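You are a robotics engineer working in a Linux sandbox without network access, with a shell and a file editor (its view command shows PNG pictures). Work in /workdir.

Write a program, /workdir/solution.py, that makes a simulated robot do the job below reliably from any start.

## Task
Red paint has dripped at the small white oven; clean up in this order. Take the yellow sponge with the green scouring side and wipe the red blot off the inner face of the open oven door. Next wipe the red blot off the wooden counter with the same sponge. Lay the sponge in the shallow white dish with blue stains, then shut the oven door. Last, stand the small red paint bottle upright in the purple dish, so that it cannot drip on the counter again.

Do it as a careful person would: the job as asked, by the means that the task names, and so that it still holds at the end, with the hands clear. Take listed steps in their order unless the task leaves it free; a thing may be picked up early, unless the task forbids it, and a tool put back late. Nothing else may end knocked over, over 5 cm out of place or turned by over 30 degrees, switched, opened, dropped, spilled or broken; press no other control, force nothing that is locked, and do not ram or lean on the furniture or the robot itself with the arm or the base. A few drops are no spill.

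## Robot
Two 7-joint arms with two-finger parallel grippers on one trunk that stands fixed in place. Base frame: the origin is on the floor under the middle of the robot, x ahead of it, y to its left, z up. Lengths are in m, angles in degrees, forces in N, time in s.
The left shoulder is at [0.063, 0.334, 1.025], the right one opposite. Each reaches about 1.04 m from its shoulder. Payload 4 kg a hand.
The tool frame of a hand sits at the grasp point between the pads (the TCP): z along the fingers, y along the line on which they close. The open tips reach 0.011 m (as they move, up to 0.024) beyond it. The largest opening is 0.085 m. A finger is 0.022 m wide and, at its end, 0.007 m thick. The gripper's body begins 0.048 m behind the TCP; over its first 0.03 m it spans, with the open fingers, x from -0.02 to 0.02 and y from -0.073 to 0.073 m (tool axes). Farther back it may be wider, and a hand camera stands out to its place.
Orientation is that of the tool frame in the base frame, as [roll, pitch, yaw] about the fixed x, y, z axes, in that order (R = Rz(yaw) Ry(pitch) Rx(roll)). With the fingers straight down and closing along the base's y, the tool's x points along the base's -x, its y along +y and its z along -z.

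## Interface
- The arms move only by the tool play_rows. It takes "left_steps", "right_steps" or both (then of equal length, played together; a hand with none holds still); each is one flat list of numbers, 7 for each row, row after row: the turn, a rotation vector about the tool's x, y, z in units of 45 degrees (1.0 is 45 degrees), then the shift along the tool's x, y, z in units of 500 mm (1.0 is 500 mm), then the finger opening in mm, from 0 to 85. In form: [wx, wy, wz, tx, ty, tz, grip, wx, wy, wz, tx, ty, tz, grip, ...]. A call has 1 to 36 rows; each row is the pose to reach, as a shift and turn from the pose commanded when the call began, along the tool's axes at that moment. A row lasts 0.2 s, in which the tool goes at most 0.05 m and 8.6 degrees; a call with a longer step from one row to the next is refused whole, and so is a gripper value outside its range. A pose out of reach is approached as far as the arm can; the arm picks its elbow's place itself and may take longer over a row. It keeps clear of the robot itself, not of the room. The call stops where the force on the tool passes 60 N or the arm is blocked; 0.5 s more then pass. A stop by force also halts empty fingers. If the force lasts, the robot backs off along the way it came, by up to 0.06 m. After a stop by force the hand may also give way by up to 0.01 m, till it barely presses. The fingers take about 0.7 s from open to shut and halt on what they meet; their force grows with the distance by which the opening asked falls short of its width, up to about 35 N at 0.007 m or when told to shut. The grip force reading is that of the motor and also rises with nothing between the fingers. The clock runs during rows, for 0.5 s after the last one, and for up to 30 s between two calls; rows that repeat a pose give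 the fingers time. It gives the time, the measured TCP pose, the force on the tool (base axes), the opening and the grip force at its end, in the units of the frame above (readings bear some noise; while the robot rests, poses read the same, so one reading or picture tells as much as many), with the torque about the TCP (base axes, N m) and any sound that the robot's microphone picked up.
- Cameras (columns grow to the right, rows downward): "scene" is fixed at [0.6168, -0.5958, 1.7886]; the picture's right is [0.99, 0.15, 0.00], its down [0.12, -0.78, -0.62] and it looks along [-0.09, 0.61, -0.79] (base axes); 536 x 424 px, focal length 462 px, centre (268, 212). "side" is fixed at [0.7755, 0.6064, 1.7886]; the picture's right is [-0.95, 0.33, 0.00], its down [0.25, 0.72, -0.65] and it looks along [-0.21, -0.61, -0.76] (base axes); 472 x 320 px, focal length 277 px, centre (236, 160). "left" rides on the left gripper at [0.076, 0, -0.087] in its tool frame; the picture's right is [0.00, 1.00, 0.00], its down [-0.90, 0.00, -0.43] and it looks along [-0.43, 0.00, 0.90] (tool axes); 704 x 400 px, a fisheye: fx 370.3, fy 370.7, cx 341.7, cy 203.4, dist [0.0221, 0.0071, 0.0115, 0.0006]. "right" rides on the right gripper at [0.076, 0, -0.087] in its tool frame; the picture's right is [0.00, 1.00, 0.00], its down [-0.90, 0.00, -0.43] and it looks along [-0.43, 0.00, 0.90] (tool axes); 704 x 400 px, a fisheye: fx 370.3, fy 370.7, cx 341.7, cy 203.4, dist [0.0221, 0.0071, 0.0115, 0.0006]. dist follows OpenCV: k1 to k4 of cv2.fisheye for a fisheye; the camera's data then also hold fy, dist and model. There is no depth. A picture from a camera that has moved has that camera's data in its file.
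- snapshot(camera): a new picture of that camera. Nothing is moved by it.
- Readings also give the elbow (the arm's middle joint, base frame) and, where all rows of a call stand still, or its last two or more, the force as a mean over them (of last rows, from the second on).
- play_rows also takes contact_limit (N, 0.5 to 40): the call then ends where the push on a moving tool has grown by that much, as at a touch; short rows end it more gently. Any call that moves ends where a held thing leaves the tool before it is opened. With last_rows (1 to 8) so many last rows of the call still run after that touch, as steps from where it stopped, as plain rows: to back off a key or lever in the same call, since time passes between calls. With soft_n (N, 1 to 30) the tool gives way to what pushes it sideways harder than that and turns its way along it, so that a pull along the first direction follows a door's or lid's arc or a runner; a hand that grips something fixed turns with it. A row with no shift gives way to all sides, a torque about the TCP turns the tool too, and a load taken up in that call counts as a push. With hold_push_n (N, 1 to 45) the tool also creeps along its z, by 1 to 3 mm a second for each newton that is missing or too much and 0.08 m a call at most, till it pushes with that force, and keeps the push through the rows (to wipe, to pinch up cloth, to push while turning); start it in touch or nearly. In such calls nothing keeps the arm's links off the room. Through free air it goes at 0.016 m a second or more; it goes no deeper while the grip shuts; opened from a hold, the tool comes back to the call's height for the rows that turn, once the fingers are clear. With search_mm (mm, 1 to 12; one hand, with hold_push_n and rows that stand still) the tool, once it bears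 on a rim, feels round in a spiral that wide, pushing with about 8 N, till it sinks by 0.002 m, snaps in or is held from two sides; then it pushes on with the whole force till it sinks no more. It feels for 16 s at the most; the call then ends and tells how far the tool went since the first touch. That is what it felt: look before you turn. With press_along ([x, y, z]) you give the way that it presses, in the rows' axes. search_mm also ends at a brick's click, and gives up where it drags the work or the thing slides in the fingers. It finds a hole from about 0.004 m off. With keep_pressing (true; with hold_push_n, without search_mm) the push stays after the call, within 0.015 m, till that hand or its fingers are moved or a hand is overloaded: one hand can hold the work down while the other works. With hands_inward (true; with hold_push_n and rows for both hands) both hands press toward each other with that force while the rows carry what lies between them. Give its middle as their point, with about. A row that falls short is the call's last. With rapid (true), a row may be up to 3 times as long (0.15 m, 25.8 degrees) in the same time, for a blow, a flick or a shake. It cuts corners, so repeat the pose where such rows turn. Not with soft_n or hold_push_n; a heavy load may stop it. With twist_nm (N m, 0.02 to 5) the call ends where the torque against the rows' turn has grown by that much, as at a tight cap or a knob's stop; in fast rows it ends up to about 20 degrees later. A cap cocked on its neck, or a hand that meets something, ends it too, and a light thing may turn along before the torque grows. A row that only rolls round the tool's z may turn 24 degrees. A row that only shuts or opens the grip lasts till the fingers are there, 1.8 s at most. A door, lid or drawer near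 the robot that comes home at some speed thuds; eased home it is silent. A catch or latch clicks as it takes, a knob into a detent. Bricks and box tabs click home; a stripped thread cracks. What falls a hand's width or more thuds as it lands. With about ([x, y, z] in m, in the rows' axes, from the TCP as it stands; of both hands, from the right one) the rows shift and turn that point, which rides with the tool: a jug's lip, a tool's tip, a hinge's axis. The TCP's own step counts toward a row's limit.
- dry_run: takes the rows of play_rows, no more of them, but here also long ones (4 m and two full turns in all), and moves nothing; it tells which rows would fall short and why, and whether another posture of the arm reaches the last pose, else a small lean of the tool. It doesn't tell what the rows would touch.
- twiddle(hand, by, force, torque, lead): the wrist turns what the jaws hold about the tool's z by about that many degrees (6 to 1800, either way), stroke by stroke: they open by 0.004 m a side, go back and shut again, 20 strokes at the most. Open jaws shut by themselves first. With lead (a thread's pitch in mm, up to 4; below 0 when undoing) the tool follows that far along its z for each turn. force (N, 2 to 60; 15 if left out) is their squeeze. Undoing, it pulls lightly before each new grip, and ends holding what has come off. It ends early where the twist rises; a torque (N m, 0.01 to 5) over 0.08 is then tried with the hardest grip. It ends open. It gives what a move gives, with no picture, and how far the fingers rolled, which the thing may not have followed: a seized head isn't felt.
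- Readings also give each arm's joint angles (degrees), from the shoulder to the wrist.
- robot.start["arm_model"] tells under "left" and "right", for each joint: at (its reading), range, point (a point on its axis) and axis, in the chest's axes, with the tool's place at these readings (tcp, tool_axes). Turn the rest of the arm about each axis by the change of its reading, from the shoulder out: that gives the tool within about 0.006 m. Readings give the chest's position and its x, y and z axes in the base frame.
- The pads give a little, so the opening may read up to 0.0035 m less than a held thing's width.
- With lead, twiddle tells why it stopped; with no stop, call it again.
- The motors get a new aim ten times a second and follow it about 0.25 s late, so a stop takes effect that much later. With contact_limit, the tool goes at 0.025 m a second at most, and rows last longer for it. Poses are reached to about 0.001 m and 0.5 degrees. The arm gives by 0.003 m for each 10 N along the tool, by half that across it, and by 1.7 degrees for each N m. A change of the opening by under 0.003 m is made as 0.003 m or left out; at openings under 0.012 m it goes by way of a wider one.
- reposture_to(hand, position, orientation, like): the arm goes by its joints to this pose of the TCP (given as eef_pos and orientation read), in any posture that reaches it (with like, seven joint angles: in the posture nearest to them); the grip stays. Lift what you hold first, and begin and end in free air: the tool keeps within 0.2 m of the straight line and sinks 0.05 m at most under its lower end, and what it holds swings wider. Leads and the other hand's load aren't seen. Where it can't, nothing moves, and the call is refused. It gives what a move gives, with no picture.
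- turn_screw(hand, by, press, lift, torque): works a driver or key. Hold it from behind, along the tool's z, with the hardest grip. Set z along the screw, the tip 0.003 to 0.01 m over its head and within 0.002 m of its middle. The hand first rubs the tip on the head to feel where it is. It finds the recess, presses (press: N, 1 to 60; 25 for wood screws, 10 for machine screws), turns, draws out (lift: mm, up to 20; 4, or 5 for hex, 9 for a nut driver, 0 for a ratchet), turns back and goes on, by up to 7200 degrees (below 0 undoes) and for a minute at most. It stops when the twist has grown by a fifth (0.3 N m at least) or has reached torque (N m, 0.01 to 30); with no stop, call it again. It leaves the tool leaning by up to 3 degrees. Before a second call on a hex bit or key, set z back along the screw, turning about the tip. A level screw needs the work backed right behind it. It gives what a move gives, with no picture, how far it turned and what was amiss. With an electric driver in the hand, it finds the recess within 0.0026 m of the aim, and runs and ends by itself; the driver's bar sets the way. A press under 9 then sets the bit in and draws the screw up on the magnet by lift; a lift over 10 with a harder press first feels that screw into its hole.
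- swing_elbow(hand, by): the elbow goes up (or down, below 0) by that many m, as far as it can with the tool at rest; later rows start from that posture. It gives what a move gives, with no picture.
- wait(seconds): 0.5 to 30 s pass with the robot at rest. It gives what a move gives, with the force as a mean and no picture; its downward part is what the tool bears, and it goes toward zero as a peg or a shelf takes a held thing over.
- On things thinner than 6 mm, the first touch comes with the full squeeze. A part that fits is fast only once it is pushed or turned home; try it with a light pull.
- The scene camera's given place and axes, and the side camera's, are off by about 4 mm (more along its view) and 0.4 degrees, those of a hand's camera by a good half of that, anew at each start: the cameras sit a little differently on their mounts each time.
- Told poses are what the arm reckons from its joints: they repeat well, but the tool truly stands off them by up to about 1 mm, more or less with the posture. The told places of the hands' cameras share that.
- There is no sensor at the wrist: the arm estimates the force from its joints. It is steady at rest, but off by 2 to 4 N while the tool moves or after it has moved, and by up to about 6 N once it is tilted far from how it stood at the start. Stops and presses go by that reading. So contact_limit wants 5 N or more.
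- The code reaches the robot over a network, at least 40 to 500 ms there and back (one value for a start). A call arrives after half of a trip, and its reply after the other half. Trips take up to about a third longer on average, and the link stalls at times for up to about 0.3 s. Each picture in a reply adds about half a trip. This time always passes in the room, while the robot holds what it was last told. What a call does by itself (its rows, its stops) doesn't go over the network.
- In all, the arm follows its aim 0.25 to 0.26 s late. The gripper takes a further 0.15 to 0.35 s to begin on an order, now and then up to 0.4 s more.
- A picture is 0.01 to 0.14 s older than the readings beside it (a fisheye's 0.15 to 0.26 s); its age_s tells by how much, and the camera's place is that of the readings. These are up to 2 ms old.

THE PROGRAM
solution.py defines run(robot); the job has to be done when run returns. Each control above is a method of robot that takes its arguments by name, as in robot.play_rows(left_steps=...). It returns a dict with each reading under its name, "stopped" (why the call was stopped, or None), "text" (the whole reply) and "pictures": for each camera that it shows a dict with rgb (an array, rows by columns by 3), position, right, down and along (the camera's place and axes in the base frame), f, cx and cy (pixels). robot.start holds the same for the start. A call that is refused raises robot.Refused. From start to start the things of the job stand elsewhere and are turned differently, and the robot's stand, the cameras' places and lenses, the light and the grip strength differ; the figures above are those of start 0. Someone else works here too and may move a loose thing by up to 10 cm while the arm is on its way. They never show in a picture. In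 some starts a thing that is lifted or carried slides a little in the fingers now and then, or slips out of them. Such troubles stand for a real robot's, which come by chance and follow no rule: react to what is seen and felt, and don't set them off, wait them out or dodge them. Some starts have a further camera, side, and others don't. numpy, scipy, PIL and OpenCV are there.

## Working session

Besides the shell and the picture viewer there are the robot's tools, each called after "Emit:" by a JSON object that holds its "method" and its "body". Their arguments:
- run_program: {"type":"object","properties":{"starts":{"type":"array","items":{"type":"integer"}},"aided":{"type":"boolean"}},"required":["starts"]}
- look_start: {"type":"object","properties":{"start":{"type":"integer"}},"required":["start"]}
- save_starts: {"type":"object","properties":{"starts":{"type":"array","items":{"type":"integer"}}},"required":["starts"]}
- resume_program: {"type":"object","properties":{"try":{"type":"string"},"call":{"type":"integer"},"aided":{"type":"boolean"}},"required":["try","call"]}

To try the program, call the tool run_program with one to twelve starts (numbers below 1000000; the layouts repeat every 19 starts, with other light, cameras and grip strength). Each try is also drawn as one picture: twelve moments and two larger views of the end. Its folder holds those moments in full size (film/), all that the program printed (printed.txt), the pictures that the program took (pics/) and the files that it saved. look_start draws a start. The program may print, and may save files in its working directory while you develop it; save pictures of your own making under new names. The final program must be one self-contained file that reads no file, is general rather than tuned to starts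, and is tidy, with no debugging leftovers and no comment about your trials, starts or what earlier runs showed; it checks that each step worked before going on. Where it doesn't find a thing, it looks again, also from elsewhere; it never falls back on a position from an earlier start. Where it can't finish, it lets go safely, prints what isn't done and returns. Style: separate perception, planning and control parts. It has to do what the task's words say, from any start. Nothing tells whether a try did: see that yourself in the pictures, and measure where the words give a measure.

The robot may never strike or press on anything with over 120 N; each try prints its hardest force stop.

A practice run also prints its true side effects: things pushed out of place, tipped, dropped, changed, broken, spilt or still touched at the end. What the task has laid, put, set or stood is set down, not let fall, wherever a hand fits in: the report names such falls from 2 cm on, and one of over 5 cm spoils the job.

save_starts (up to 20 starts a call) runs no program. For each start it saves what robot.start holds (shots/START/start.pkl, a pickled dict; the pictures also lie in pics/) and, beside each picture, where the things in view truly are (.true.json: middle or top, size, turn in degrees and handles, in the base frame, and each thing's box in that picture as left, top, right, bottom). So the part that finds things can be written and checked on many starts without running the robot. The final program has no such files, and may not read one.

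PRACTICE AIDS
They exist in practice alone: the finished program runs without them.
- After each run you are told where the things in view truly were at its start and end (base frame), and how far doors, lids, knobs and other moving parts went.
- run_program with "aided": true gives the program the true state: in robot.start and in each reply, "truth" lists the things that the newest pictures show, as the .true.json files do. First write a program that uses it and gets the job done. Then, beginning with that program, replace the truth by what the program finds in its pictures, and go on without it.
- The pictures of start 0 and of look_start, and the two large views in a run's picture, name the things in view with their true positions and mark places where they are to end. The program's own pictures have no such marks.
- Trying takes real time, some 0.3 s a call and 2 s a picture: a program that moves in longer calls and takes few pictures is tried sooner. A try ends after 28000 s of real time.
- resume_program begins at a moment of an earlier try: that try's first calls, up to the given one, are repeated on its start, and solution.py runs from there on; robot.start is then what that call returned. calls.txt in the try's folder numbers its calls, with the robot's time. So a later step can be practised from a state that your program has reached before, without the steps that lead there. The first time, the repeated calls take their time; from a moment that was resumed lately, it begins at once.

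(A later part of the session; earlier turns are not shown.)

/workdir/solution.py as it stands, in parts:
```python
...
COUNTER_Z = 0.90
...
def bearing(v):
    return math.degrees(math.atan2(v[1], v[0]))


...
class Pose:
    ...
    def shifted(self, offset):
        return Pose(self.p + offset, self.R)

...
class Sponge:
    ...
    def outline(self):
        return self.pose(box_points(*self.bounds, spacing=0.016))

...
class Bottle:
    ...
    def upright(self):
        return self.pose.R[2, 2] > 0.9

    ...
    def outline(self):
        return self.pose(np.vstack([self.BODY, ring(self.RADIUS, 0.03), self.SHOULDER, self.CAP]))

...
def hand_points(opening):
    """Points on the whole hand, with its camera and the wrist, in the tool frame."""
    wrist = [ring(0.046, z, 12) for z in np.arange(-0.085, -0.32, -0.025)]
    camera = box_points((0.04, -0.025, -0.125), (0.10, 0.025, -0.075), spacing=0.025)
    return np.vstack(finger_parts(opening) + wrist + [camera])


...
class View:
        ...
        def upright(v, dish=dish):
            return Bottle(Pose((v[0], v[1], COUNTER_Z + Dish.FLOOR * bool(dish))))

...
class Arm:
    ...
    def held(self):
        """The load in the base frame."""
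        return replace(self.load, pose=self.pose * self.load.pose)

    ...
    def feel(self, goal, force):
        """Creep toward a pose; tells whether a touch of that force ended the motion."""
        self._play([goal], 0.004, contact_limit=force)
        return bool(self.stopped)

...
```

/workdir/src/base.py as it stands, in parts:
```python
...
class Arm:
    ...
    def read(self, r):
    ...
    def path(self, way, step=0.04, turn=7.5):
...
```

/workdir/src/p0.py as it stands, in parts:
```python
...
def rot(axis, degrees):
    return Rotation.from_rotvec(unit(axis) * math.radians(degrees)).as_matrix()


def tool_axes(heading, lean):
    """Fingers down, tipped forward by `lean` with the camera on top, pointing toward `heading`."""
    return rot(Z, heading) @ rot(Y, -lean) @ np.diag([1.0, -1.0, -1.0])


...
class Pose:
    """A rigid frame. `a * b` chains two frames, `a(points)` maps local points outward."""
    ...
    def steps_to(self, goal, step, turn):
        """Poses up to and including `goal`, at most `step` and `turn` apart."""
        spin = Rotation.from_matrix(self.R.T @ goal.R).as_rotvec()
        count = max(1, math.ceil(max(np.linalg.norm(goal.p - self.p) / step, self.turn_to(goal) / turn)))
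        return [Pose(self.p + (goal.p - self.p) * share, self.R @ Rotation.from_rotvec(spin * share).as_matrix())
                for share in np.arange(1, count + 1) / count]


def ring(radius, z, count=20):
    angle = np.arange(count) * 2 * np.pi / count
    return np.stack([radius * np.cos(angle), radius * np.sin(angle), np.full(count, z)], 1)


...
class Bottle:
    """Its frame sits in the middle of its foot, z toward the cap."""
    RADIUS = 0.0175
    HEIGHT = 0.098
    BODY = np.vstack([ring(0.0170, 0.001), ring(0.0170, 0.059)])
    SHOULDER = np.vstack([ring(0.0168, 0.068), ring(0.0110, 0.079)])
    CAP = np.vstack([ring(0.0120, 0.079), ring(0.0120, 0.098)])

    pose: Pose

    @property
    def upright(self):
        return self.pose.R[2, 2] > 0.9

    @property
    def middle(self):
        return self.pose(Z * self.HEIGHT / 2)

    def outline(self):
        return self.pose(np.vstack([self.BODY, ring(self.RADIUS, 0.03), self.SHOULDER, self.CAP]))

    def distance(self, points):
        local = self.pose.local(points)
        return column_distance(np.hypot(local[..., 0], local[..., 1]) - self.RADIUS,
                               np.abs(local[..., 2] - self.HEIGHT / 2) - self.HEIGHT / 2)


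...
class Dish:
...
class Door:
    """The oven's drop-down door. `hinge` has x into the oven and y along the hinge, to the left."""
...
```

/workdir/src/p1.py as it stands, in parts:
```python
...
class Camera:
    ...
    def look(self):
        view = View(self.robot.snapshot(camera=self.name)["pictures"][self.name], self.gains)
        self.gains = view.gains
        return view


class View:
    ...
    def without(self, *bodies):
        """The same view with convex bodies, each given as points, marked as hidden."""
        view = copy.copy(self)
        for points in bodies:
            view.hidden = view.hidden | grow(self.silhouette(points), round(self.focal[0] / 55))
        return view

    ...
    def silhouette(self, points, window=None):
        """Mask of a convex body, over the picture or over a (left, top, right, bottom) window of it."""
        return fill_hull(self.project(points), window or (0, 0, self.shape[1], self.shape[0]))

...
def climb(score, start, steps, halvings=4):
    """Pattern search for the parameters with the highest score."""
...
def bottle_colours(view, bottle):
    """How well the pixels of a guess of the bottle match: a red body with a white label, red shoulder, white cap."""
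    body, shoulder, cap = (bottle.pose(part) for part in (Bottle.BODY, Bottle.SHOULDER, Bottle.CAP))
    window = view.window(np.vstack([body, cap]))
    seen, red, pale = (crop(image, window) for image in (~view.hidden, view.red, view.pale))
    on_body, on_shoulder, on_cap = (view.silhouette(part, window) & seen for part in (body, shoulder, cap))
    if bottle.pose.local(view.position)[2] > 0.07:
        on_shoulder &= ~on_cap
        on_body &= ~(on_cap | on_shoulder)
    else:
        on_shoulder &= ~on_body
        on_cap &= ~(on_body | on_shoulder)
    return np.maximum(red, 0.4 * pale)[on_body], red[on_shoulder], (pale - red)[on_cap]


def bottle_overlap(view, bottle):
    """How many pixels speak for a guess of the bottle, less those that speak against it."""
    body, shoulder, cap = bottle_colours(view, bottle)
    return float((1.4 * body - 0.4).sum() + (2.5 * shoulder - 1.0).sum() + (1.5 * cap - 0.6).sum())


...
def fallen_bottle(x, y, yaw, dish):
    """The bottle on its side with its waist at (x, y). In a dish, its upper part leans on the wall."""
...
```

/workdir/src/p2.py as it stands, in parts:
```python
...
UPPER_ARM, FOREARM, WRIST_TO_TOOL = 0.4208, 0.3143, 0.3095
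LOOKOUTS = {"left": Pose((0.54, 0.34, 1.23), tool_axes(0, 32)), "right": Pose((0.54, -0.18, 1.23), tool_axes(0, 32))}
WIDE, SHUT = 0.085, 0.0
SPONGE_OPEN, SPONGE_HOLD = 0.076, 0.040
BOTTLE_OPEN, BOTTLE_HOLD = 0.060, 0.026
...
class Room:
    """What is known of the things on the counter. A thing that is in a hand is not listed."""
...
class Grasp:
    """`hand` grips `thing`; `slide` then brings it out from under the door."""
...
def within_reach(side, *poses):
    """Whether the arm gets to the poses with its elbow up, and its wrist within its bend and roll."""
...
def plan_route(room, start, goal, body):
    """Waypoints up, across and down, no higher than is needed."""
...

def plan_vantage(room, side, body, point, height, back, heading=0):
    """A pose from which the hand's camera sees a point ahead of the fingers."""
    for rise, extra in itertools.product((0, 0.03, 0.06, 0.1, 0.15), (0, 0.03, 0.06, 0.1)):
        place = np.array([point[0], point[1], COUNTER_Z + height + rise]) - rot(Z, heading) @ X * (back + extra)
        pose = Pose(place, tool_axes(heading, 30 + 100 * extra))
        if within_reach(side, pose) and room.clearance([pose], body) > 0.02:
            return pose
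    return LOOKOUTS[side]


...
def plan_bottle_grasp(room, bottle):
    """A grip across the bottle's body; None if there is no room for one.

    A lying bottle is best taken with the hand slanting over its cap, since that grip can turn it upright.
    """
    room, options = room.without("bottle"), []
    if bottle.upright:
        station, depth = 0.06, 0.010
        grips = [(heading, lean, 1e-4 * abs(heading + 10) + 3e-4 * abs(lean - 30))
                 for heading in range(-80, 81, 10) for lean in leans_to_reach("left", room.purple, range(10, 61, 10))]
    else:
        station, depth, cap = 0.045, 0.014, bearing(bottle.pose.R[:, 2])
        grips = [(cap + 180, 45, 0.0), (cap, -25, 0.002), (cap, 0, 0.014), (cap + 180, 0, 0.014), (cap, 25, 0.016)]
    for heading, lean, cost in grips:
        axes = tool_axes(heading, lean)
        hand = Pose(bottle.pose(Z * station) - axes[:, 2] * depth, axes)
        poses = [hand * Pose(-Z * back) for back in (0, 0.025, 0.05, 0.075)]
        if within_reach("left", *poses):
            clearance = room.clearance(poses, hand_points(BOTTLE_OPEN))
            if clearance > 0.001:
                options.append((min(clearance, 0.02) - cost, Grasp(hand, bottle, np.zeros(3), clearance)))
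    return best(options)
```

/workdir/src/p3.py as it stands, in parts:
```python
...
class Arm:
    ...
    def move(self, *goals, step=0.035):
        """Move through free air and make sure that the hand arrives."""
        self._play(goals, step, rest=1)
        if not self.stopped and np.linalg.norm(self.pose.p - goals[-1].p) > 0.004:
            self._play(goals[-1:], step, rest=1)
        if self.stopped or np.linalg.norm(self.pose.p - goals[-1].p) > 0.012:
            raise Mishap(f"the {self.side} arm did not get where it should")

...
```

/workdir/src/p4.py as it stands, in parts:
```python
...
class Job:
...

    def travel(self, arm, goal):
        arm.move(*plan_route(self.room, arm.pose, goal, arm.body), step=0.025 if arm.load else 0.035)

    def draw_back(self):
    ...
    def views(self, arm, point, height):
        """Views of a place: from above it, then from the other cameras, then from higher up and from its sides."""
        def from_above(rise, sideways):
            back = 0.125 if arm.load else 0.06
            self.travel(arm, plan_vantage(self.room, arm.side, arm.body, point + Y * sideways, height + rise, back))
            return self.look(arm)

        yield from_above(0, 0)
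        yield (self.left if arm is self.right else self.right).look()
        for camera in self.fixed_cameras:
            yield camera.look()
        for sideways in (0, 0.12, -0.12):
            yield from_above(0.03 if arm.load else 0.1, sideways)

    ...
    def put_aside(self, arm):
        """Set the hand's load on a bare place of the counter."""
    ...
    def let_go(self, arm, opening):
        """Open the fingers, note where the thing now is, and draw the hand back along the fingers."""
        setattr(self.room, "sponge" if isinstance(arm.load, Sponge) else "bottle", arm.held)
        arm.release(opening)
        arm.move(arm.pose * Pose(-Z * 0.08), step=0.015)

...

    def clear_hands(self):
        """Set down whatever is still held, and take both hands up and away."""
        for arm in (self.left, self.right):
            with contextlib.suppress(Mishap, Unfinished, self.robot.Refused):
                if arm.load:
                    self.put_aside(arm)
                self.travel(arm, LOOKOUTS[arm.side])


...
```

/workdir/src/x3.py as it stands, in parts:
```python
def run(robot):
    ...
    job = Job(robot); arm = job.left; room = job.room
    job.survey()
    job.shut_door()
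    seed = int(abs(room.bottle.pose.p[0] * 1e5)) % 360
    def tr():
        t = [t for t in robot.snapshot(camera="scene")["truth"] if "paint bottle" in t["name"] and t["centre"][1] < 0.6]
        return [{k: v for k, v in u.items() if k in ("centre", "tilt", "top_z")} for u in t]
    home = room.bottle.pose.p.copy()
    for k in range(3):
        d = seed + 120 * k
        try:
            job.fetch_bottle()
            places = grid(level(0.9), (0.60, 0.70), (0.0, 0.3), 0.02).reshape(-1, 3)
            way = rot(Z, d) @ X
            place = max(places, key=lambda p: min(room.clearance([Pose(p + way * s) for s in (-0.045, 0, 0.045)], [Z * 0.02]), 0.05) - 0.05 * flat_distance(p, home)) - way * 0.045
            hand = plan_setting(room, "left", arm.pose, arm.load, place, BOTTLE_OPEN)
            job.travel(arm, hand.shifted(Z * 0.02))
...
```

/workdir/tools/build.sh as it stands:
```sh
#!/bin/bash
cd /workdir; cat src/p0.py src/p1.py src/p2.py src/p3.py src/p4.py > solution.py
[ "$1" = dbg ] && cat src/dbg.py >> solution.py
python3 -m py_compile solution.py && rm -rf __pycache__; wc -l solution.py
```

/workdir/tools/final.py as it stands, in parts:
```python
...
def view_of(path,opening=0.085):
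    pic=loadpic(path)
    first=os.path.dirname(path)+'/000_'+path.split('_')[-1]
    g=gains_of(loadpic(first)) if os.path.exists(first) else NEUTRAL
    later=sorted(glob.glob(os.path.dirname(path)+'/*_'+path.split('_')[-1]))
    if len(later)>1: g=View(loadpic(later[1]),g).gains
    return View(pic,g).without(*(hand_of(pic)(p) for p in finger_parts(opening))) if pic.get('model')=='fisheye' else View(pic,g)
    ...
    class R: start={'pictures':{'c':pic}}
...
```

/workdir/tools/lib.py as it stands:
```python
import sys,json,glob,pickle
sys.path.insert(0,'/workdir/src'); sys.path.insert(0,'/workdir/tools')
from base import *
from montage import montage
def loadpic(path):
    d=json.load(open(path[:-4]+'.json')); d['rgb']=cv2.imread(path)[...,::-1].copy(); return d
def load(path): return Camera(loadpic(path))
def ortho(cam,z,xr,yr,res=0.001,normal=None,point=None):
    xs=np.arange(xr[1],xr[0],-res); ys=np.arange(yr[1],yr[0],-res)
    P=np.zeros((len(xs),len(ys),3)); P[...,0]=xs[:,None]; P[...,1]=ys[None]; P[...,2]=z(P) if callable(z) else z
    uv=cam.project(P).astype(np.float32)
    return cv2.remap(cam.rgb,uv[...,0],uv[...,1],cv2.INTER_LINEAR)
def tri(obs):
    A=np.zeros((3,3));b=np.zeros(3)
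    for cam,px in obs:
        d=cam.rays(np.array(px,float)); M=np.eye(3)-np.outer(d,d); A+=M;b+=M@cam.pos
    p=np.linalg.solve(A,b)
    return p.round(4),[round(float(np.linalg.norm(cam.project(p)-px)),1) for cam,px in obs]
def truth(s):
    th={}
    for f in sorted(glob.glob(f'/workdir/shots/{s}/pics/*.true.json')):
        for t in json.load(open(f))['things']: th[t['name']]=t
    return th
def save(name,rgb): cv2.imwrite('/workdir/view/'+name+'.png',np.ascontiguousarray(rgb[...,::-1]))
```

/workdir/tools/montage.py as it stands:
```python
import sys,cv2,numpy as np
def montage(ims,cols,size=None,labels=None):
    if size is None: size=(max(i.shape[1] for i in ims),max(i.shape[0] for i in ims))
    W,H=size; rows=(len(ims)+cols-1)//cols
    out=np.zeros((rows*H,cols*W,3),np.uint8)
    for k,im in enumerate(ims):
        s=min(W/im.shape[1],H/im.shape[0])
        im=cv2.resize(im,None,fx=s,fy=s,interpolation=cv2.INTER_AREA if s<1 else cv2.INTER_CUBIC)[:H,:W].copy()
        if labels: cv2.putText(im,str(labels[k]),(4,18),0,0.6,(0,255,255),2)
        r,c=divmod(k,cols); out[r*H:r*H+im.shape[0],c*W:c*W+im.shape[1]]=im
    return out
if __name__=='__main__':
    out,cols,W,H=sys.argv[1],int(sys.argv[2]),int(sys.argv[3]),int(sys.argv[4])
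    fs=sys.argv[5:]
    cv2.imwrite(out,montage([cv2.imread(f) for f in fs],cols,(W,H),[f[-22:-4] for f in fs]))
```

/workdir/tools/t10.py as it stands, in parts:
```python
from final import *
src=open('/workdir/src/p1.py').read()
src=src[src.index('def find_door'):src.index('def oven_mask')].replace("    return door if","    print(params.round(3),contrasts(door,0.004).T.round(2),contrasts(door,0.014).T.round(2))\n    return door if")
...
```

```bash
cd /workdir/runs; grep -A3 "contact_limit': 5" 036_start124/log.txt | grep -v refit | cut -c1-150 | sed 's/ q \[[^]]*\]//'; grep "HELD" 036_start124/log.txt | cut -c1-140 | sed -n 1,14p; cd ../tools; python3 montage.py ../view/a.png 2 560 318 ../runs/036_start124/pics/133_left.png ../runs/036_start124/pics/135_left.png; cat final.py
```

```text
#41 t97.3    l play 11 {'contact_limit': 5} [0.5908, 0.039, 0.9321] F [-0.7, -0.9, 0.2] gap 0.0328 27.0 stopped in ro
#42 t99.1    l play 4  [0.5908, 0.0391, 0.9321] F [-1.3, -1.3, 0.2] gap 0.0627 0.1
#43 t101.2    l play 7  [0.5908, 0.0389, 1.0127] F [1.0, -0.1, -0.3] gap 0.0627 0.1
#44 t107.2    l play 26  [0.5274, 0.0377, 1.0898] F [0.3, 1.1, -0.6] gap 0.0596 0.0
--
#56 t127.9    l play 11 {'contact_limit': 5} [0.6826, 0.1707, 0.958] F [1.2, -1.1, -1.0] gap 0.0328 27.5 stopped in ro
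#57 t130.0    l play 4  [0.6826, 0.1707, 0.958] F [1.3, -1.2, -1.1] gap 0.0601 0.0
#58 t132.1    l play 7  [0.692, 0.2257, 1.0147] F [0.8, -2.0, -1.2] gap 0.0601 0.0
#59 t136.4    l play 18  [0.6205, 0.1608, 1.0903] F [0.0, 0.4, 0.1] gap 0.0601 0.1
--
#91 t188.3    l play 11 {'contact_limit': 5} [0.6768, 0.1525, 0.9613] F [1.2, 0.7, -0.4] gap 0.0328 26.9 stopped in ro
#92 t190.4    l play 4  [0.6768, 0.1525, 0.9613] F [1.2, 0.7, -0.7] gap 0.0601 0.1
#93 t196.1    l play 7  [0.6604, 0.1074, 1.0083] F [0.8, 1.7, -0.4] gap 0.0601 0.1 left hand out of reach, approache
#94 t197.0    l play 2  [0.6605, 0.1074, 1.0083] F [0.9, 1.8, -0.4] gap 0.0601 0.1 left hand out of reach, approache
--
#109 t221.0    l play 11 {'contact_limit': 5} [0.6757, 0.1623, 0.9738] F [-0.3, -0.6, 0.7] gap 0.0337 28.1 stopped in 
#110 t223.1    l play 4  [0.6757, 0.1623, 0.9738] F [0.2, -0.6, 0.2] gap 0.0607 0.0
#111 t225.2    l play 7  [0.6358, 0.1702, 1.0431] F [0.9, 0.2, -0.4] gap 0.0607 0.0
#112 t226.9    l play 5  [0.6208, 0.1599, 1.0898] F [-1.4, -0.2, 0.4] gap 0.0607 0.2
#25 t64.7 HELD bottle true-believed(tool mm) [-3.0, 0.0, -1.0] {'centre': [0.75, 0.331, 0.968], 'tilt': 0}
#39 t90.0 HELD bottle true-believed(tool mm) [-4.0, 0.0, 1.0] {'centre': [0.602, 0.076, 0.937], 'tilt': 90}
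#52 t118.4 HELD bottle true-believed(tool mm) [-1.0, -1.0, 0.0] {'centre': [0.589, 0.04, 0.937], 'tilt': 90}
#54 t123.5 HELD bottle true-believed(tool mm) [0.0, -1.0, -0.0] {'centre': [0.68, 0.162, 1.006], 'tilt': 0}
#71 t150.8 HELD bottle true-believed(tool mm) [-2.0, -0.0, -0.0] {'centre': [0.681, 0.16, 0.973], 'tilt': 0}
#87 t179.4 HELD bottle true-believed(tool mm) [-1.0, 1.0, -1.0] {'centre': [0.669, 0.009, 0.938], 'tilt': 90}
#89 t184.1 HELD bottle true-believed(tool mm) [-1.0, 1.0, 4.0] {'centre': [0.681, 0.165, 1.003], 'tilt': 3}
#105 t214.6 HELD bottle true-believed(tool mm) [-2.0, -1.0, -2.0] {'centre': [0.68, 0.164, 0.973], 'tilt': 0}
#107 t216.7 HELD bottle true-believed(tool mm) [-2.0, -1.0, -1.0] {'centre': [0.679, 0.163, 1.006], 'tilt': 0}
#124 t240.8 HELD bottle true-believed(tool mm) [-1.0, 0.0, -1.0] {'centre': [0.679, 0.161, 0.973], 'tilt': 0}
import sys,glob,json,pickle,os
sys.path.insert(0,'/workdir/tools')
from lib import truth,save,montage,loadpic
for _f in sorted(glob.glob('/workdir/src/p[0-4].py')): exec(compile(open(_f).read(),_f,'exec'))
def hand_of(pic):
    # tool pose from the hand camera's pose
    C=np.array([pic['right'],pic['down'],pic['along']]).T
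    a=math.radians(25.5); T=np.array([[0,1,0],[-math.cos(a),0,-math.sin(a)],[-math.sin(a),0,math.cos(a)]]).T
    R=C@T.T
    return Pose(np.array(pic['position'])-R@np.array([0.076,0,-0.087]),R)
def view_of(path,opening=0.085):
    pic=loadpic(path)
    first=os.path.dirname(path)+'/000_'+path.split('_')[-1]
    g=gains_of(loadpic(first)) if os.path.exists(first) else NEUTRAL
    later=sorted(glob.glob(os.path.dirname(path)+'/*_'+path.split('_')[-1]))
    if len(later)>1: g=View(loadpic(later[1]),g).gains
    return View(pic,g).without(*(hand_of(pic)(p) for p in finger_parts(opening))) if pic.get('model')=='fisheye' else View(pic,g)
def gains_of(pic):
    class R: start={'pictures':{'c':pic}}
    return Camera(R,'c').gains[ WARN:0@0.007] global loadsave.cpp:275 findDecoder imread_('../runs/036_start124/pics/133_left.png'): can't open/read file: check file path/integrity
[ WARN:0@0.007] global loadsave.cpp:275 findDecoder imread_('../runs/036_start124/pics/135_left.png'): can't open/read file: check file path/integrity
Traceback (most recent call last):
  File "/workdir/tools/montage.py", line 15, in <module>
    cv2.imwrite(out,montage([cv2.imread(f) for f in fs],cols,(W,H),[f[-22:-4] for f in fs]))
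                    ~~~~~~~^^^^^^^^^^^^^^^^^^^^^^^^^^^^^^^^^^^^^^^^^^^^^^^^^^^^^^^^^^^^^^^^
  File "/workdir/tools/montage.py", line 7, in montage
    s=min(W/im.shape[1],H/im.shape[0])
            ^^^^^^^^
AttributeError: 'NoneType' object has no attribute 'shape'
```

View /workdir/view/a.png

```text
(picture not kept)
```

```bash
cd /workdir/tools; ls ../runs/036_start124/pics/*left.png | tail -4; f=($(ls ../runs/036_start124/pics/*left.png | tail -2)); python3 montage.py ../view/c.png 2 500 284 ${f[@]}
```

```text
../runs/036_start124/pics/189_left.png
../runs/036_start124/pics/191_left.png
../runs/036_start124/pics/193_left.png
../runs/036_start124/pics/195_left.png
```

View /workdir/view/c.png

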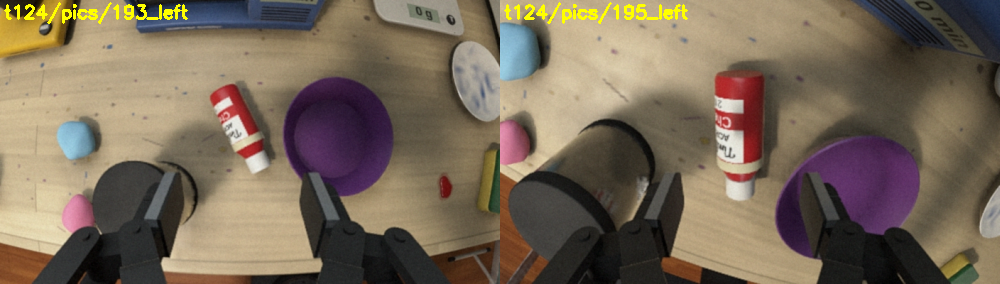

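```bash
cd /workdir/tools; cat tb2.py; cat > /tmp/q.py <<'EOF'
import sys; sys.path.insert(0,'/workdir/tools')
from final import *
for n in (193,195):
    v=view_of(f'/workdir/runs/036_start124/pics/{n}_left.png',0.06)
    b=Bottle(Pose((0.731,0.29,0.9175),rot(Z,-154)@rot(Y,90)))
    print(n,[(x.size,round(float(x.mean()),2)) for x in bottle_colours(v,b)])
    p,_=climb(lambda q:bottle_overlap(v,fallen_bottle(*q,None)),(0.697,0.273,-154),(0.003,0.003,4),3)
    print(p,[(x.size,round(float(x.mean()),2)) for x in bottle_colours(v,fallen_bottle(*p,None))])
EOF
python3 /tmp/q.py
```

```text
from final import *
from multiprocessing import Pool
OLD={}
for _f in sorted(glob.glob('/workdir/old/src_030/p[0-1].py')): exec(compile(open(_f).read().replace('@dataclass','@dataclass'),_f,'exec'),OLD.setdefault('g',{'__name__':'final'}))
def one(d):
    L=int(d.split('start')[-1])%19; T={}
    for f in sorted(glob.glob(f'/workdir/shots/{L}/pics/*.true.json')):
        for t in json.load(open(f))['things']:
            c=np.array(t['centre'])
            if c[1]<0.6: T[t['name']]=c
    h=T['clay oven door']+(0.12,0,0); door=Door(Pose((h[0],h[1],0.922)),0.0)
    dishes=[Dish(np.r_[T['mixing dish'][:2],0.9],0.02),Dish(np.r_[T['bead sorting dish'][:2],0.9],0.036)]
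    out=[]
    for f in sorted(glob.glob(d+'/pics/*_left.png'))[1:]:
        v=view_of(f,0.06)
        if v.position[2]>1.3: continue
        a,b=OLD['g']['find_bottle'](v,door,dishes),find_bottle(v,door,dishes)
        same=(a is None and b is None) or (a is not None and b is not None and np.linalg.norm(a.middle-b.middle)<0.004 and a.pose.R[:,2]@b.pose.R[:,2]>0.98)
        if same and (b is None or b.upright): out.append(None); continue
        im=(v.rgb[...,::-1]*255).astype(np.uint8).copy()
        for x,c in ((a,(255,0,0)),(b,(0,255,0))):
            if x:
                for part in (Bottle.BODY,Bottle.CAP): cv2.polylines(im,[cv2.convexHull(v.project(x.pose(part)).astype(np.int32))],True,c,1)
        c=v.project((b or a).middle); t=cv2.resize(cv2.getRectSubPix(im,(260,260),tuple(map(float,np.clip(c,0,(703,399))))),(170,170),interpolation=cv2.INTER_AREA)
        cv2.putText(t,d.split('/')[-1].replace('_start',':')+':'+os.path.basename(f)[:3]+('' if same else ' D'),(2,12),0,0.4,(0,255,255),1); out.append((same,t))
    return out
if __name__=='__main__':
    with Pool(2) as p: res=sum(p.map(one,sorted(sum((glob.glob(f'../runs/{r}*') for r in sys.argv[1:]),[])),1),[])
    tiles=[t for s,t in sorted((r for r in res if r),key=lambda r:r[0])]; print(len(res),len(tiles),sum(1 for r in res if r and not r[0]))
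    tiles=tiles[:48]
    while len(tiles)%8: tiles.append(tiles[0]*0)
    cv2.imwrite('../view/a.png',np.vstack([np.hstack(tiles[i:i+8]) for i in range(0,len(tiles),8)]))
193 [(3498, 0.71), (567, 0.95), (843, 0.84)]
[   0.697    0.273 -154.   ] [(3523, 0.71), (572, 0.95), (838, 0.85)]
195 [(8566, 0.75), (1382, 0.29), (1256, 0.76)]
[   0.696625    0.274125 -154.      ] [(8576, 0.76), (1391, 0.3), (1251, 0.77)]
```

```bash
cd /workdir; python3 - <<'EOF'
import re
def sub(path, old, new):
    s = open(path).read(); assert s.count(old) == 1, (path, old, s.count(old)); open(path, "w").write(s.replace(old, new))
sub("src/p1.py", """        on_shoulder &= ~on_body
        on_cap &= ~(on_body | on_shoulder)
""", """        trunk = view.silhouette(np.vstack([body, bottle.pose(Bottle.BAND)]), window)
        on_shoulder &= ~trunk
        on_cap &= ~(trunk | on_shoulder)
""")
sub("src/p0.py", """    SHOULDER = np.vstack([ring(0.0168, 0.068), ring(0.0110, 0.079)])
""", """    BAND = ring(0.0168, 0.068)
    SHOULDER = np.vstack([BAND, ring(0.0110, 0.079)])
""")
sub("src/p2.py", """WIDE, SHUT = 0.085, 0.0
""", """SIDELINES = {"left": Pose((0.46, 0.52, 1.25), tool_axes(0, 32)), "right": Pose((0.46, -0.46, 1.25), tool_axes(0, 32))}
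WIDE, SHUT = 0.085, 0.0
""")
sub("src/p2.py", """def plan_vantage(""", '''def crowds(poses, other):
    """Whether a hand at any of these poses comes too near the other hand, reckoned from the fingers to the wrist."""
    spine = -Z * np.linspace(0, WRIST_TO_TOOL, 8)[:, None]
    return any(np.linalg.norm(pose(spine)[:, None] - other(spine), axis=-1).min() < 0.22 for pose in poses)


def plan_vantage(''')
sub("src/p4.py", """    def travel(self, arm, goal):
        arm.move(*plan_route(self.room, arm.pose, goal, arm.body), step=0.025 if arm.load else 0.035)
""", '''    def other(self, arm):
        return self.left if arm is self.right else self.right

    def travel(self, arm, goal):
        """Take a hand to a pose, over whatever stands in between. The idle hand makes room first if it has to."""
        idle = self.other(arm)
        if crowds(arm.pose.steps_to(goal, 0.03, 10), idle.pose):
            idle.move(*plan_route(self.room, idle.pose, SIDELINES[idle.side], idle.body))
        arm.move(*plan_route(self.room, arm.pose, goal, arm.body), step=0.025 if arm.load else 0.035)
''')
sub("src/p4.py", "yield (self.left if arm is self.right else self.right).look()", "yield self.other(arm).look()")
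EOF
python3 /tmp/q.py; cd tools; sed -i 's#old/src_030#old/src_031#; s#tiles=tiles\[:48\]#tiles=tiles[:16]#' tb2.py; time python3 tb2.py 036 030_start124 026 025; python3 - <<'EOF'
from final import *
print([within_reach(s, SIDELINES[s]) for s in SIDELINES], crowds([LOOKOUTS["left"]], LOOKOUTS["right"]))
EOF
```

```text
193 [(3498, 0.71), (567, 0.95), (843, 0.84)]
[   0.697    0.273 -154.   ] [(3523, 0.71), (572, 0.95), (838, 0.85)]
195 [(8566, 0.75), (482, 0.8), (1256, 0.76)]
[   0.696625    0.274125 -154.      ] [(8576, 0.76), (487, 0.8), (1251, 0.77)]
110 54 13
[True, True] False
real	1m3.446s
user	1m56.724s
sys	0m0.665s
```

View /workdir/view/a.png

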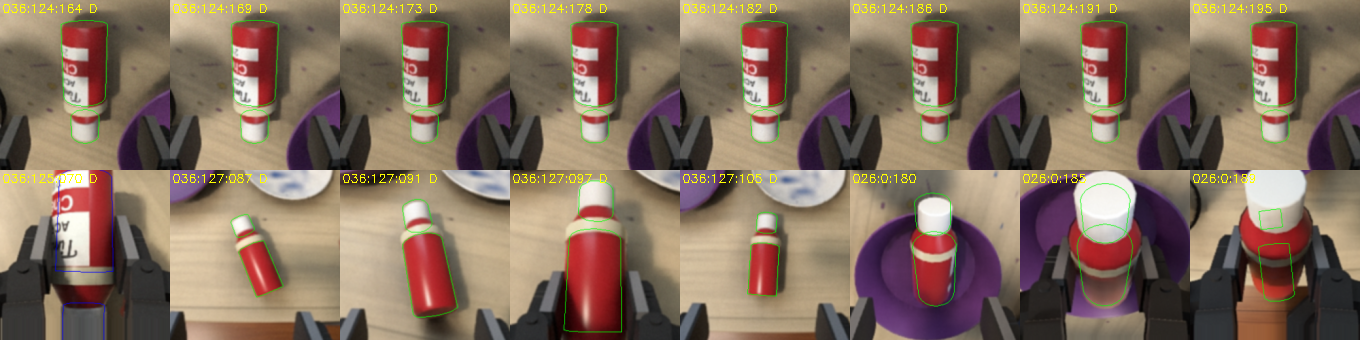

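```bash
cd /workdir; python3 - <<'EOF'
def sub(path, old, new):
    s = open(path).read(); assert s.count(old) == 1, (path, old, s.count(old)); open(path, "w").write(s.replace(old, new))
sub("src/p4.py", '''    def clear_hands(self):
        """Set down whatever is still held, and take both hands up and away."""
        for arm in (self.left, self.right):
            with contextlib.suppress(Mishap, Unfinished, self.robot.Refused):
                if arm.load:
                    self.put_aside(arm)
                self.travel(arm, LOOKOUTS[arm.side])
''', '''    def put_below(self, arm):
        """Lower the hand's load straight down, and let go once something bears it."""
        if arm.feel(arm.pose.shifted(Z * (COUNTER_Z - 0.02 - arm.held.outline()[:, 2].min())), 5):
            self.let_go(arm, arm.gap + 0.02)

    def clear_hands(self):
        """Set down whatever is still held, and take both hands up and away."""
        regardless = contextlib.suppress(Mishap, Unfinished, self.robot.Refused)
        for arm in (self.left, self.right):
            for put in (self.put_aside, self.put_below):
                if arm.load:
                    with regardless:
                        put(arm)
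            with regardless:
                self.travel(arm, LOOKOUTS[arm.side])
''')
EOF
grep -n "gap + 0.03\|opening + 0.03" src/p*.py
tools/build.sh dbg; cat src/x3.py >> solution.py; python3 -m py_compile solution.py; rm -rf __pycache__
```

```text
src/p3.py:45:            self.load, self.opening = None, self.opening + 0.03
src/p4.py:252:        opening = arm.gap + 0.03
1623 solution.py
```

Emit:
{"method": "run_program", "body": {"starts": [124,125,126], "aided": true}}

```text
start 124: the program ran to its end; ended at 91 s after 38 calls; force stops 0; side effects: settled paint tipped; picture: runs/037_start124/film.png
truly, at the start (base frame, m): sponge middle [0.61, -0.132, 0.916]; mixing dish middle [0.77, -0.1, 0.91], turned 0.0 degrees; clay oven door middle [0.667, -0.361, 0.938], turned to 82.7 degrees (shut 0.0, open 88.0); separated paint bottle middle [0.75, 0.331, 0.949], turned -177.0 degrees; bead sorting dish middle [0.678, 0.161, 0.918], turned -36.0 degrees
truly, at the end (base frame, m): sponge middle [0.61, -0.132, 0.916]; mixing dish middle [0.77, -0.1, 0.91], turned 0.0 degrees; clay oven door middle [0.787, -0.361, 1.043], turned to -0.0 degrees (shut 0.0, open 88.0); separated paint bottle middle [0.683, -0.006, 0.918], turned 162.0 degrees; bead sorting dish middle [0.678, 0.161, 0.918], turned -36.0 degrees; sealed bead barrel middle [0.61, 0.36, 0.95], turned 0.0 degrees; lump of clay middle [0.579, 0.478, 0.914]; lump of clay middle [0.672, 0.477, 0.916]; bead tumbler start key middle [0.85, 0.22, 1.012], slid to -0.0 (shut 0.0, open 0.003); bead tumbler front roller middle [0.846, 0.33, 0.94], turned to 0.0 degrees (shut 0.0, open 360.0); clay star middle [0.924, -0.374, 1.169], turned 40.0 degrees; separated paint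 bottle middle [0.6, 0.67, 0.949], turned -90.0 degrees
truly, parts that move: clay oven door turns from 0 (shut) to 88 (open) degrees: 82.7 at the start, -0 to 82.7 on the way, -0 at the end; bead tumbler start key slides from 0 (shut) to 3 (open) mm: -0 at the start, -0 to -0 on the way, -0 at the end; bead tumbler front roller turns from 0 (shut) to 360 (open) degrees: 0 at the start, 0 to 0 on the way, 0 at the end; clay oven temperature dial turns from 0 (shut) to 270 (open) degrees: 0 at the start, 0 to 0 on the way, 0 at the end; clay oven timer dial turns from 0 (shut) to 270 (open) degrees: -0 at the start, -0 to -0 on the way, -0 at the end; clay scale tare button slides from 0 (shut) to 2 (open) mm: -0 at the start, -0 to -0 on the way, -0 at the end; bead tumbler rear roller turns from 0 (shut) to 360 (open) degrees: 0 at the start, 0 to 0 on the way, 0 at the end; paint shaker start key slides from 0 (shut) to 3 (open) mm: -0 at the start, -0 to -0 on the way, -0 at the end
failed 245 the paint bottle cannot be gripped

start 125: the program ran to its end; ended at 255 s after 135 calls; force stops 0; side effects: none; picture: runs/037_start125/film.png
truly, at the start (base frame, m): sponge middle [0.61, -0.115, 0.916]; mixing dish middle [0.77, -0.05, 0.91], turned 0.0 degrees; clay oven door middle [0.667, -0.311, 0.938], turned to 82.7 degrees (shut 0.0, open 88.0); separated paint bottle middle [0.54, 0.248, 0.949], turned 126.0 degrees; bead sorting dish middle [0.701, 0.193, 0.918], turned -28.0 degrees
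truly, at the end (base frame, m): sponge middle [0.61, -0.115, 0.916]; mixing dish middle [0.77, -0.05, 0.91], turned 0.0 degrees; clay oven door middle [0.787, -0.311, 1.043], turned to -0.0 degrees (shut 0.0, open 88.0); separated paint bottle middle [0.702, 0.193, 0.953], turned 4.0 degrees; bead sorting dish middle [0.701, 0.193, 0.918], turned -28.0 degrees; sealed bead barrel middle [0.61, 0.41, 0.95], turned 0.0 degrees; lump of clay middle [0.579, 0.528, 0.914]; bead tumbler start key middle [0.85, 0.27, 1.012], slid to -0.0 (shut 0.0, open 0.003); lump of clay middle [0.672, 0.527, 0.916]; clay star middle [0.924, -0.324, 1.169], turned 40.0 degrees; bead tumbler front roller middle [0.846, 0.38, 0.94], turned to 0.0 degrees (shut 0.0, open 360.0); clay star middle [0.925, -0.373, 1.169], turned 0.0 degrees; clay oven temperature dial middle [0.773, -0.532, 1.092], turned to -0.0 degrees (shut 0.0, open 270.0); bead tumbler middle [0.88, 0.343, 0.955], turned -90.0 degrees; baking tile middle [0.95, -0.35, 1.163], turned 0.0 degrees
truly, parts that move: clay oven door turns from 0 (shut) to 88 (open) degrees: 82.7 at the start, -0 to 82.7 on the way, -0 at the end; bead tumbler start key slides from 0 (shut) to 3 (open) mm: -0 at the start, -0 to -0 on the way, -0 at the end; bead tumbler front roller turns from 0 (shut) to 360 (open) degrees: 0 at the start, 0 to 0 on the way, 0 at the end; clay oven temperature dial turns from 0 (shut) to 270 (open) degrees: -0 at the start, -0 to -0 on the way, -0 at the end; clay oven timer dial turns from 0 (shut) to 270 (open) degrees: -0 at the start, -0 to -0 on the way, -0 at the end; clay scale tare button slides from 0 (shut) to 2 (open) mm: -0 at the start, -0 to -0 on the way, -0 at the end; bead tumbler rear roller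 turns from 0 (shut) to 360 (open) degrees: 0 at the start, 0 to 0 on the way, 0 at the end; paint shaker start key slides from 0 (shut) to 3 (open) mm: -0 at the start, -0 to -0 on the way, -0 at the end
Starting over: the purple dish is out of reach with this grip.
ok 0
ok 120
ok 240

start 126: the program ran to its end; ended at 235 s after 112 calls; force stops 0; side effects: settled paint tipped; picture: runs/037_start126/film.png
truly, at the start (base frame, m): sponge middle [0.587, -0.091, 0.916]; mixing dish middle [0.82, -0.05, 0.91], turned 0.0 degrees; clay oven door middle [0.717, -0.311, 0.938], turned to 82.7 degrees (shut 0.0, open 88.0); separated paint bottle middle [0.65, 0.121, 0.949], turned -146.0 degrees; bead sorting dish middle [0.743, 0.235, 0.918], turned -176.0 degrees
truly, at the end (base frame, m): sponge middle [0.604, -0.081, 0.916]; mixing dish middle [0.82, -0.05, 0.91], turned 0.0 degrees; clay oven door middle [0.837, -0.311, 1.043], turned to -0.0 degrees (shut 0.0, open 88.0); separated paint bottle middle [0.594, 0.157, 0.918], turned -72.0 degrees; bead sorting dish middle [0.743, 0.235, 0.918], turned -176.0 degrees; sealed bead barrel middle [0.66, 0.41, 0.95], turned 0.0 degrees; lump of clay middle [0.629, 0.528, 0.914]; lump of clay middle [0.722, 0.527, 0.916]; bead tumbler start key middle [0.9, 0.27, 1.012], slid to -0.0 (shut 0.0, open 0.003)
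truly, parts that move: clay oven door turns from 0 (shut) to 88 (open) degrees: 82.7 at the start, -0 to 82.7 on the way, -0 at the end; bead tumbler start key slides from 0 (shut) to 3 (open) mm: -0 at the start, -0 to -0 on the way, -0 at the end; clay oven temperature dial turns from 0 (shut) to 270 (open) degrees: -0 at the start, -0 to -0 on the way, -0 at the end; clay oven timer dial turns from 0 (shut) to 270 (open) degrees: -0 at the start, -0 to -0 on the way, -0 at the end; clay scale tare button slides from 0 (shut) to 2 (open) mm: -0 at the start, -0 to -0 on the way, -0 at the end; gift bows drawer slides from 0 (shut) to 350 (open) mm: 0 at the start, 0 to 0 on the way, 0 at the end; bead tumbler front roller turns from 0 (shut) to 360 (open) degrees: 0 at the start, 0 to 0 on the way, 0 at the end; bead tumbler rear roller turns from 0 (shut) to 360 (open) degrees: 0 at the start, 0 to 0 on the way, 0 at the end
Starting over: the purple dish is out of reach with this grip.
ok 6
ok 126
failed 246 what the hand held has slipped out
```

```bash
cd /workdir; tools/build.sh; grep -h "EXP l\|EXP ok\|EXP f\|SLID" runs/037_start*/log.txt | cut -c1-130; grep -c "meet the other" runs/037_start*/log.txt
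```

```text
1549 solution.py
#30 t74.4 EXP lying [{'centre': [0.683, -0.006, 0.918], 'tilt': 90}]
#36 t83.2 EXP failed the paint bottle cannot be gripped [{'centre': [0.683, -0.006, 0.918], 'tilt': 90}]
#30 t71.0 EXP lying [{'centre': [0.612, 0.068, 0.917], 'tilt': 90}]
#62 t133.2 EXP ok [{'centre': [0.701, 0.193, 0.953], 'tilt': 0}]
#76 t155.1 EXP lying [{'centre': [0.588, 0.128, 0.917], 'tilt': 90}]
#98 t192.1 EXP ok [{'centre': [0.701, 0.195, 0.953], 'tilt': 0}]
#112 t213.5 EXP lying [{'centre': [0.58, 0.253, 0.917], 'tilt': 90}]
#133 t248.0 EXP ok [{'centre': [0.702, 0.193, 0.953], 'tilt': 0}]
#30 t74.5 EXP lying [{'centre': [0.657, 0.126, 0.918], 'tilt': 90}]
#63 t144.1 EXP ok [{'centre': [0.742, 0.236, 0.953], 'tilt': 0}]
#77 t169.8 EXP lying [{'centre': [0.629, 0.112, 0.918], 'tilt': 90}]
#98 t206.3 EXP ok [{'centre': [0.741, 0.235, 0.953], 'tilt': 0}]
#110 t226.9 EXP failed what the hand held has slipped out [{'centre': [0.595, 0.155, 0.918], 'tilt': 90}]
runs/037_start124/log.txt:0
runs/037_start125/log.txt:0
runs/037_start126/log.txt:0
```

```bash
cd /workdir/runs; awk '/EXP lying/{f=1} f' 037_start124/log.txt | grep "find_\|plan_" | cut -c1-110; echo; tail -14 037_start126/log.txt | head -11 | sed 's/ F \[[^]]*\]//; s/ cpu.*//; s/ q \[[^]]*\]//' | cut -c1-140; cd ../tools; python3 - <<'EOF'
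from final import *
room = Room(Door(Pose((0.787,-0.361,0.922)),0.0), None, Dish(np.array([0.77,-0.1,0.9]),0.02), Dish(np.array([0.678,0.161,0.9]),0.036))
for y in (-0.006, 0.05, 0.1):
  for x in (0.62, 0.683, 0.74):
    print(x, y, "".join("." if plan_bottle_grasp(room.without("purple", "white").__class__(room.door, None, None, Dish(np.array([0.678,0.361,0.9]),0.036)), fallen_bottle(x, y, yaw, None)) else "X" for yaw in range(0, 360, 15)))
EOF
```

```text
#33 t80.5 find_bottle Bottle([0.699, 0.038, 0.918] yaw -108 up [-0.31, -0.95, 0.0]) cpu 0.7
#35 t83.2 find_bottle Bottle([0.7, 0.039, 0.918] yaw -108 up [-0.31, -0.95, 0.0]) cpu 0.7
#35 t83.2 plan_bottle_grasp None cpu 0.0

#103 t214.7    l play 3  [0.715, 0.2401, 1.0066] gap 0.06 0.0
#104 t217.4    l play 10 {'contact_limit': 10} [0.7352, 0.2365, 0.9721] gap 0.06 0.1
#105 t219.8    l play 4  [0.7348, 0.2367, 0.9729] gap 0.0336 42.5
#106 t221.4    l play 4  [0.7348, 0.2371, 0.9932] gap 0.0336 42.3
#107 t221.4 HELD bottle true-believed(tool mm) [1.0, 0.0, 1.0] {'centre': [0.741, 0.236, 0.973], 'tilt': 0}
#107 t221.4 refit_held SAME
#107 t221.4 plan_setting Pose([0.653, 0.142, 0.968] h-10 l30)
#108 t224.9    l play 11  [0.6525, 0.1425, 0.9871] gap 0.0336 41.9
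#108 t224.9 EXP tip 246 clear 0.06564870814144501
#109 t226.9    l play 5  [0.6412, 0.1129, 0.9693] gap 0.0228 0.1 stopped in row 5 (left hand): the held thing left the tool; the commanded p
#110 t226.9 MOVED separated paint bottle [0.741, 0.236, 0.973] {'centre': [0.595, 0.155, 0.918], 'tilt': 90}
0.62 -0.006 ........................
0.683 -0.006 ...XXX..........XX......
0.74 -0.006 ..XXXX.........XXXX.....
0.62 0.05 ........................
0.683 0.05 ....XX..........XX......
0.74 0.05 ...XXX..........XXX.....
0.62 0.1 ........................
0.683 0.1 .....X..................
0.74 0.1 ....XX..........XXX.....
```

```bash
cd /workdir; python3 - <<'EOF'
def sub(path, old, new):
    s = open(path).read(); assert s.count(old) == 1, (path, old, s.count(old)); open(path, "w").write(s.replace(old, new))
sub("src/p2.py", """    A lying bottle is best taken with the hand slanting over its cap, since that grip can turn it upright.
""", """    A lying bottle is best taken with the hand slanting over its cap, since that grip can turn it upright.
    Rolling the hand a little about the bottle gives it more reach.
""")
sub("src/p2.py", "        station, depth = 0.06, 0.010\n", "        station, depth, rolls = 0.06, 0.010, (0,)\n")
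sub("src/p2.py", "        station, depth, cap = 0.045, 0.014, bearing(bottle.pose.R[:, 2])\n",
    "        station, depth, rolls, cap = 0.045, 0.014, (0, 15, -15), bearing(bottle.pose.R[:, 2])\n")
sub("src/p2.py", """    for heading, lean, cost in grips:
        axes = tool_axes(heading, lean)
""", """    for (heading, lean, cost), roll in itertools.product(grips, rolls):
        axes = rot(bottle.pose.R[:, 2], roll) @ tool_axes(heading, lean)
""")
sub("src/p2.py", """        if within_reach("left", *poses):
            clearance = room.clearance(poses, hand_points(BOTTLE_OPEN))
            if clearance > 0.001:
                options.append((min(clearance, 0.02) - cost, Grasp(hand, bottle, np.zeros(3), clearance)))
""", """        if within_reach("left", *poses) and hand(hand_points(BOTTLE_OPEN))[:, 2].min() > COUNTER_Z + 0.002:
            clearance = room.clearance(poses, hand_points(BOTTLE_OPEN))
            if clearance > 0.001:
                score = min(clearance, 0.02) - cost - 1e-3 * abs(roll)
                options.append((score, Grasp(hand, bottle, np.zeros(3), clearance)))
""")
EOF
cd tools; python3 - <<'EOF'
from final import *
door=Door(Pose((0.787,-0.361,0.922)),0.0)
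room=Room(door, None, None, Dish(np.array([0.678,0.361,0.9]),0.036))
for y in (-0.006, 0.05, 0.1):
  for x in (0.62, 0.683, 0.74):
    print(x, y, "".join("." if plan_bottle_grasp(room, fallen_bottle(x, y, yaw, None)) else "X" for yaw in range(0, 360, 15)))
EOF
cd ..; tools/build.sh dbg; sed 's/seed = int.*/seed = 245/; s/for k in range(3)/for k in range(2)/' src/x3.py >> solution.py; python3 -m py_compile solution.py; rm -rf __pycache__
```

```text
0.62 -0.006 ........................
0.683 -0.006 ........................
0.74 -0.006 ..XX..............X.....
0.62 0.05 ........................
0.683 0.05 ........................
0.74 0.05 ........................
0.62 0.1 ........................
0.683 0.1 ........................
0.74 0.1 ........................
1625 solution.py
```

Emit:
{"method": "run_program", "body": {"starts": [124], "aided": true}}

```text
start 124: the program ran to its end; ended at 143 s after 70 calls; force stops 0; side effects: settled paint tipped; picture: runs/038_start124/film.png
truly, at the start (base frame, m): sponge middle [0.61, -0.132, 0.916]; mixing dish middle [0.77, -0.1, 0.91], turned 0.0 degrees; clay oven door middle [0.667, -0.361, 0.938], turned to 82.7 degrees (shut 0.0, open 88.0); separated paint bottle middle [0.75, 0.331, 0.949], turned -177.0 degrees; bead sorting dish middle [0.678, 0.161, 0.918], turned -36.0 degrees
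truly, at the end (base frame, m): sponge middle [0.61, -0.132, 0.916]; mixing dish middle [0.77, -0.1, 0.91], turned 0.0 degrees; clay oven door middle [0.787, -0.361, 1.043], turned to -0.0 degrees (shut 0.0, open 88.0); separated paint bottle middle [0.681, 0.301, 0.918], turned -91.0 degrees; bead sorting dish middle [0.63, 0.199, 0.918], turned -35.0 degrees; sealed bead barrel middle [0.61, 0.36, 0.95], turned 0.0 degrees; lump of clay middle [0.579, 0.478, 0.914]; lump of clay middle [0.672, 0.477, 0.916]; bead tumbler start key middle [0.85, 0.22, 1.012], slid to -0.0 (shut 0.0, open 0.003); bead tumbler front roller middle [0.846, 0.33, 0.94], turned to 0.0 degrees (shut 0.0, open 360.0); clay star middle [0.924, -0.374, 1.169], turned 40.0 degrees; separated paint bottle middle [0.6, 0.67, 0.949], turned -90.0 degrees
truly, parts that move: clay oven door turns from 0 (shut) to 88 (open) degrees: 82.7 at the start, -0 to 82.7 on the way, -0 at the end; bead tumbler start key slides from 0 (shut) to 3 (open) mm: -0 at the start, -0 to -0 on the way, -0 at the end; bead tumbler front roller turns from 0 (shut) to 360 (open) degrees: 0 at the start, 0 to 0 on the way, 0 at the end; clay oven temperature dial turns from 0 (shut) to 270 (open) degrees: 0 at the start, 0 to 0 on the way, 0 at the end; clay oven timer dial turns from 0 (shut) to 270 (open) degrees: -0 at the start, -0 to -0 on the way, -0 at the end; clay scale tare button slides from 0 (shut) to 2 (open) mm: -0 at the start, -0 to -0 on the way, -0 at the end; bead tumbler rear roller turns from 0 (shut) to 360 (open) degrees: 0 at the start, 0 to 0 on the way, 0 at the end; paint shaker start key slides from 0 (shut) to 3 (open) mm: -0 at the start, -0 to -0 on the way, -0 at the end
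ok 245
failed 5 the left arm did not get where it should
```

```bash
cd /workdir; tools/build.sh; grep -h "EXP l\|EXP ok\|EXP f\|SLID\|plan_bottle\|plan_aside" runs/038_start*/log.txt | cut -c1-130; awk 'length>120' solution.py | wc -l
```

```text
1551 solution.py
#18 t52.2 plan_bottle_grasp Grasp(Pose([0.748, 0.332, 0.969] h-20 l30) slide 0.000 clear 0.020) cpu 0.1
#30 t74.3 EXP lying [{'centre': [0.637, 0.036, 0.918], 'tilt': 90}]
#35 t82.7 plan_bottle_grasp Grasp(Pose([0.633, 0.031, 0.927] h36 l45) slide 0.000 clear 0.038) cpu 0.0
#52 t111.7 EXP ok [{'centre': [0.681, 0.161, 0.953], 'tilt': 0}]
#54 t114.6 plan_bottle_grasp Grasp(Pose([0.679, 0.161, 0.973] h-10 l30) slide 0.000 clear 0.048) cpu 0.1
#67 t135.8 EXP failed the left arm did not get where it should [{'centre': [0.681, 0.301, 0.918], 'tilt': 90}]
0
```

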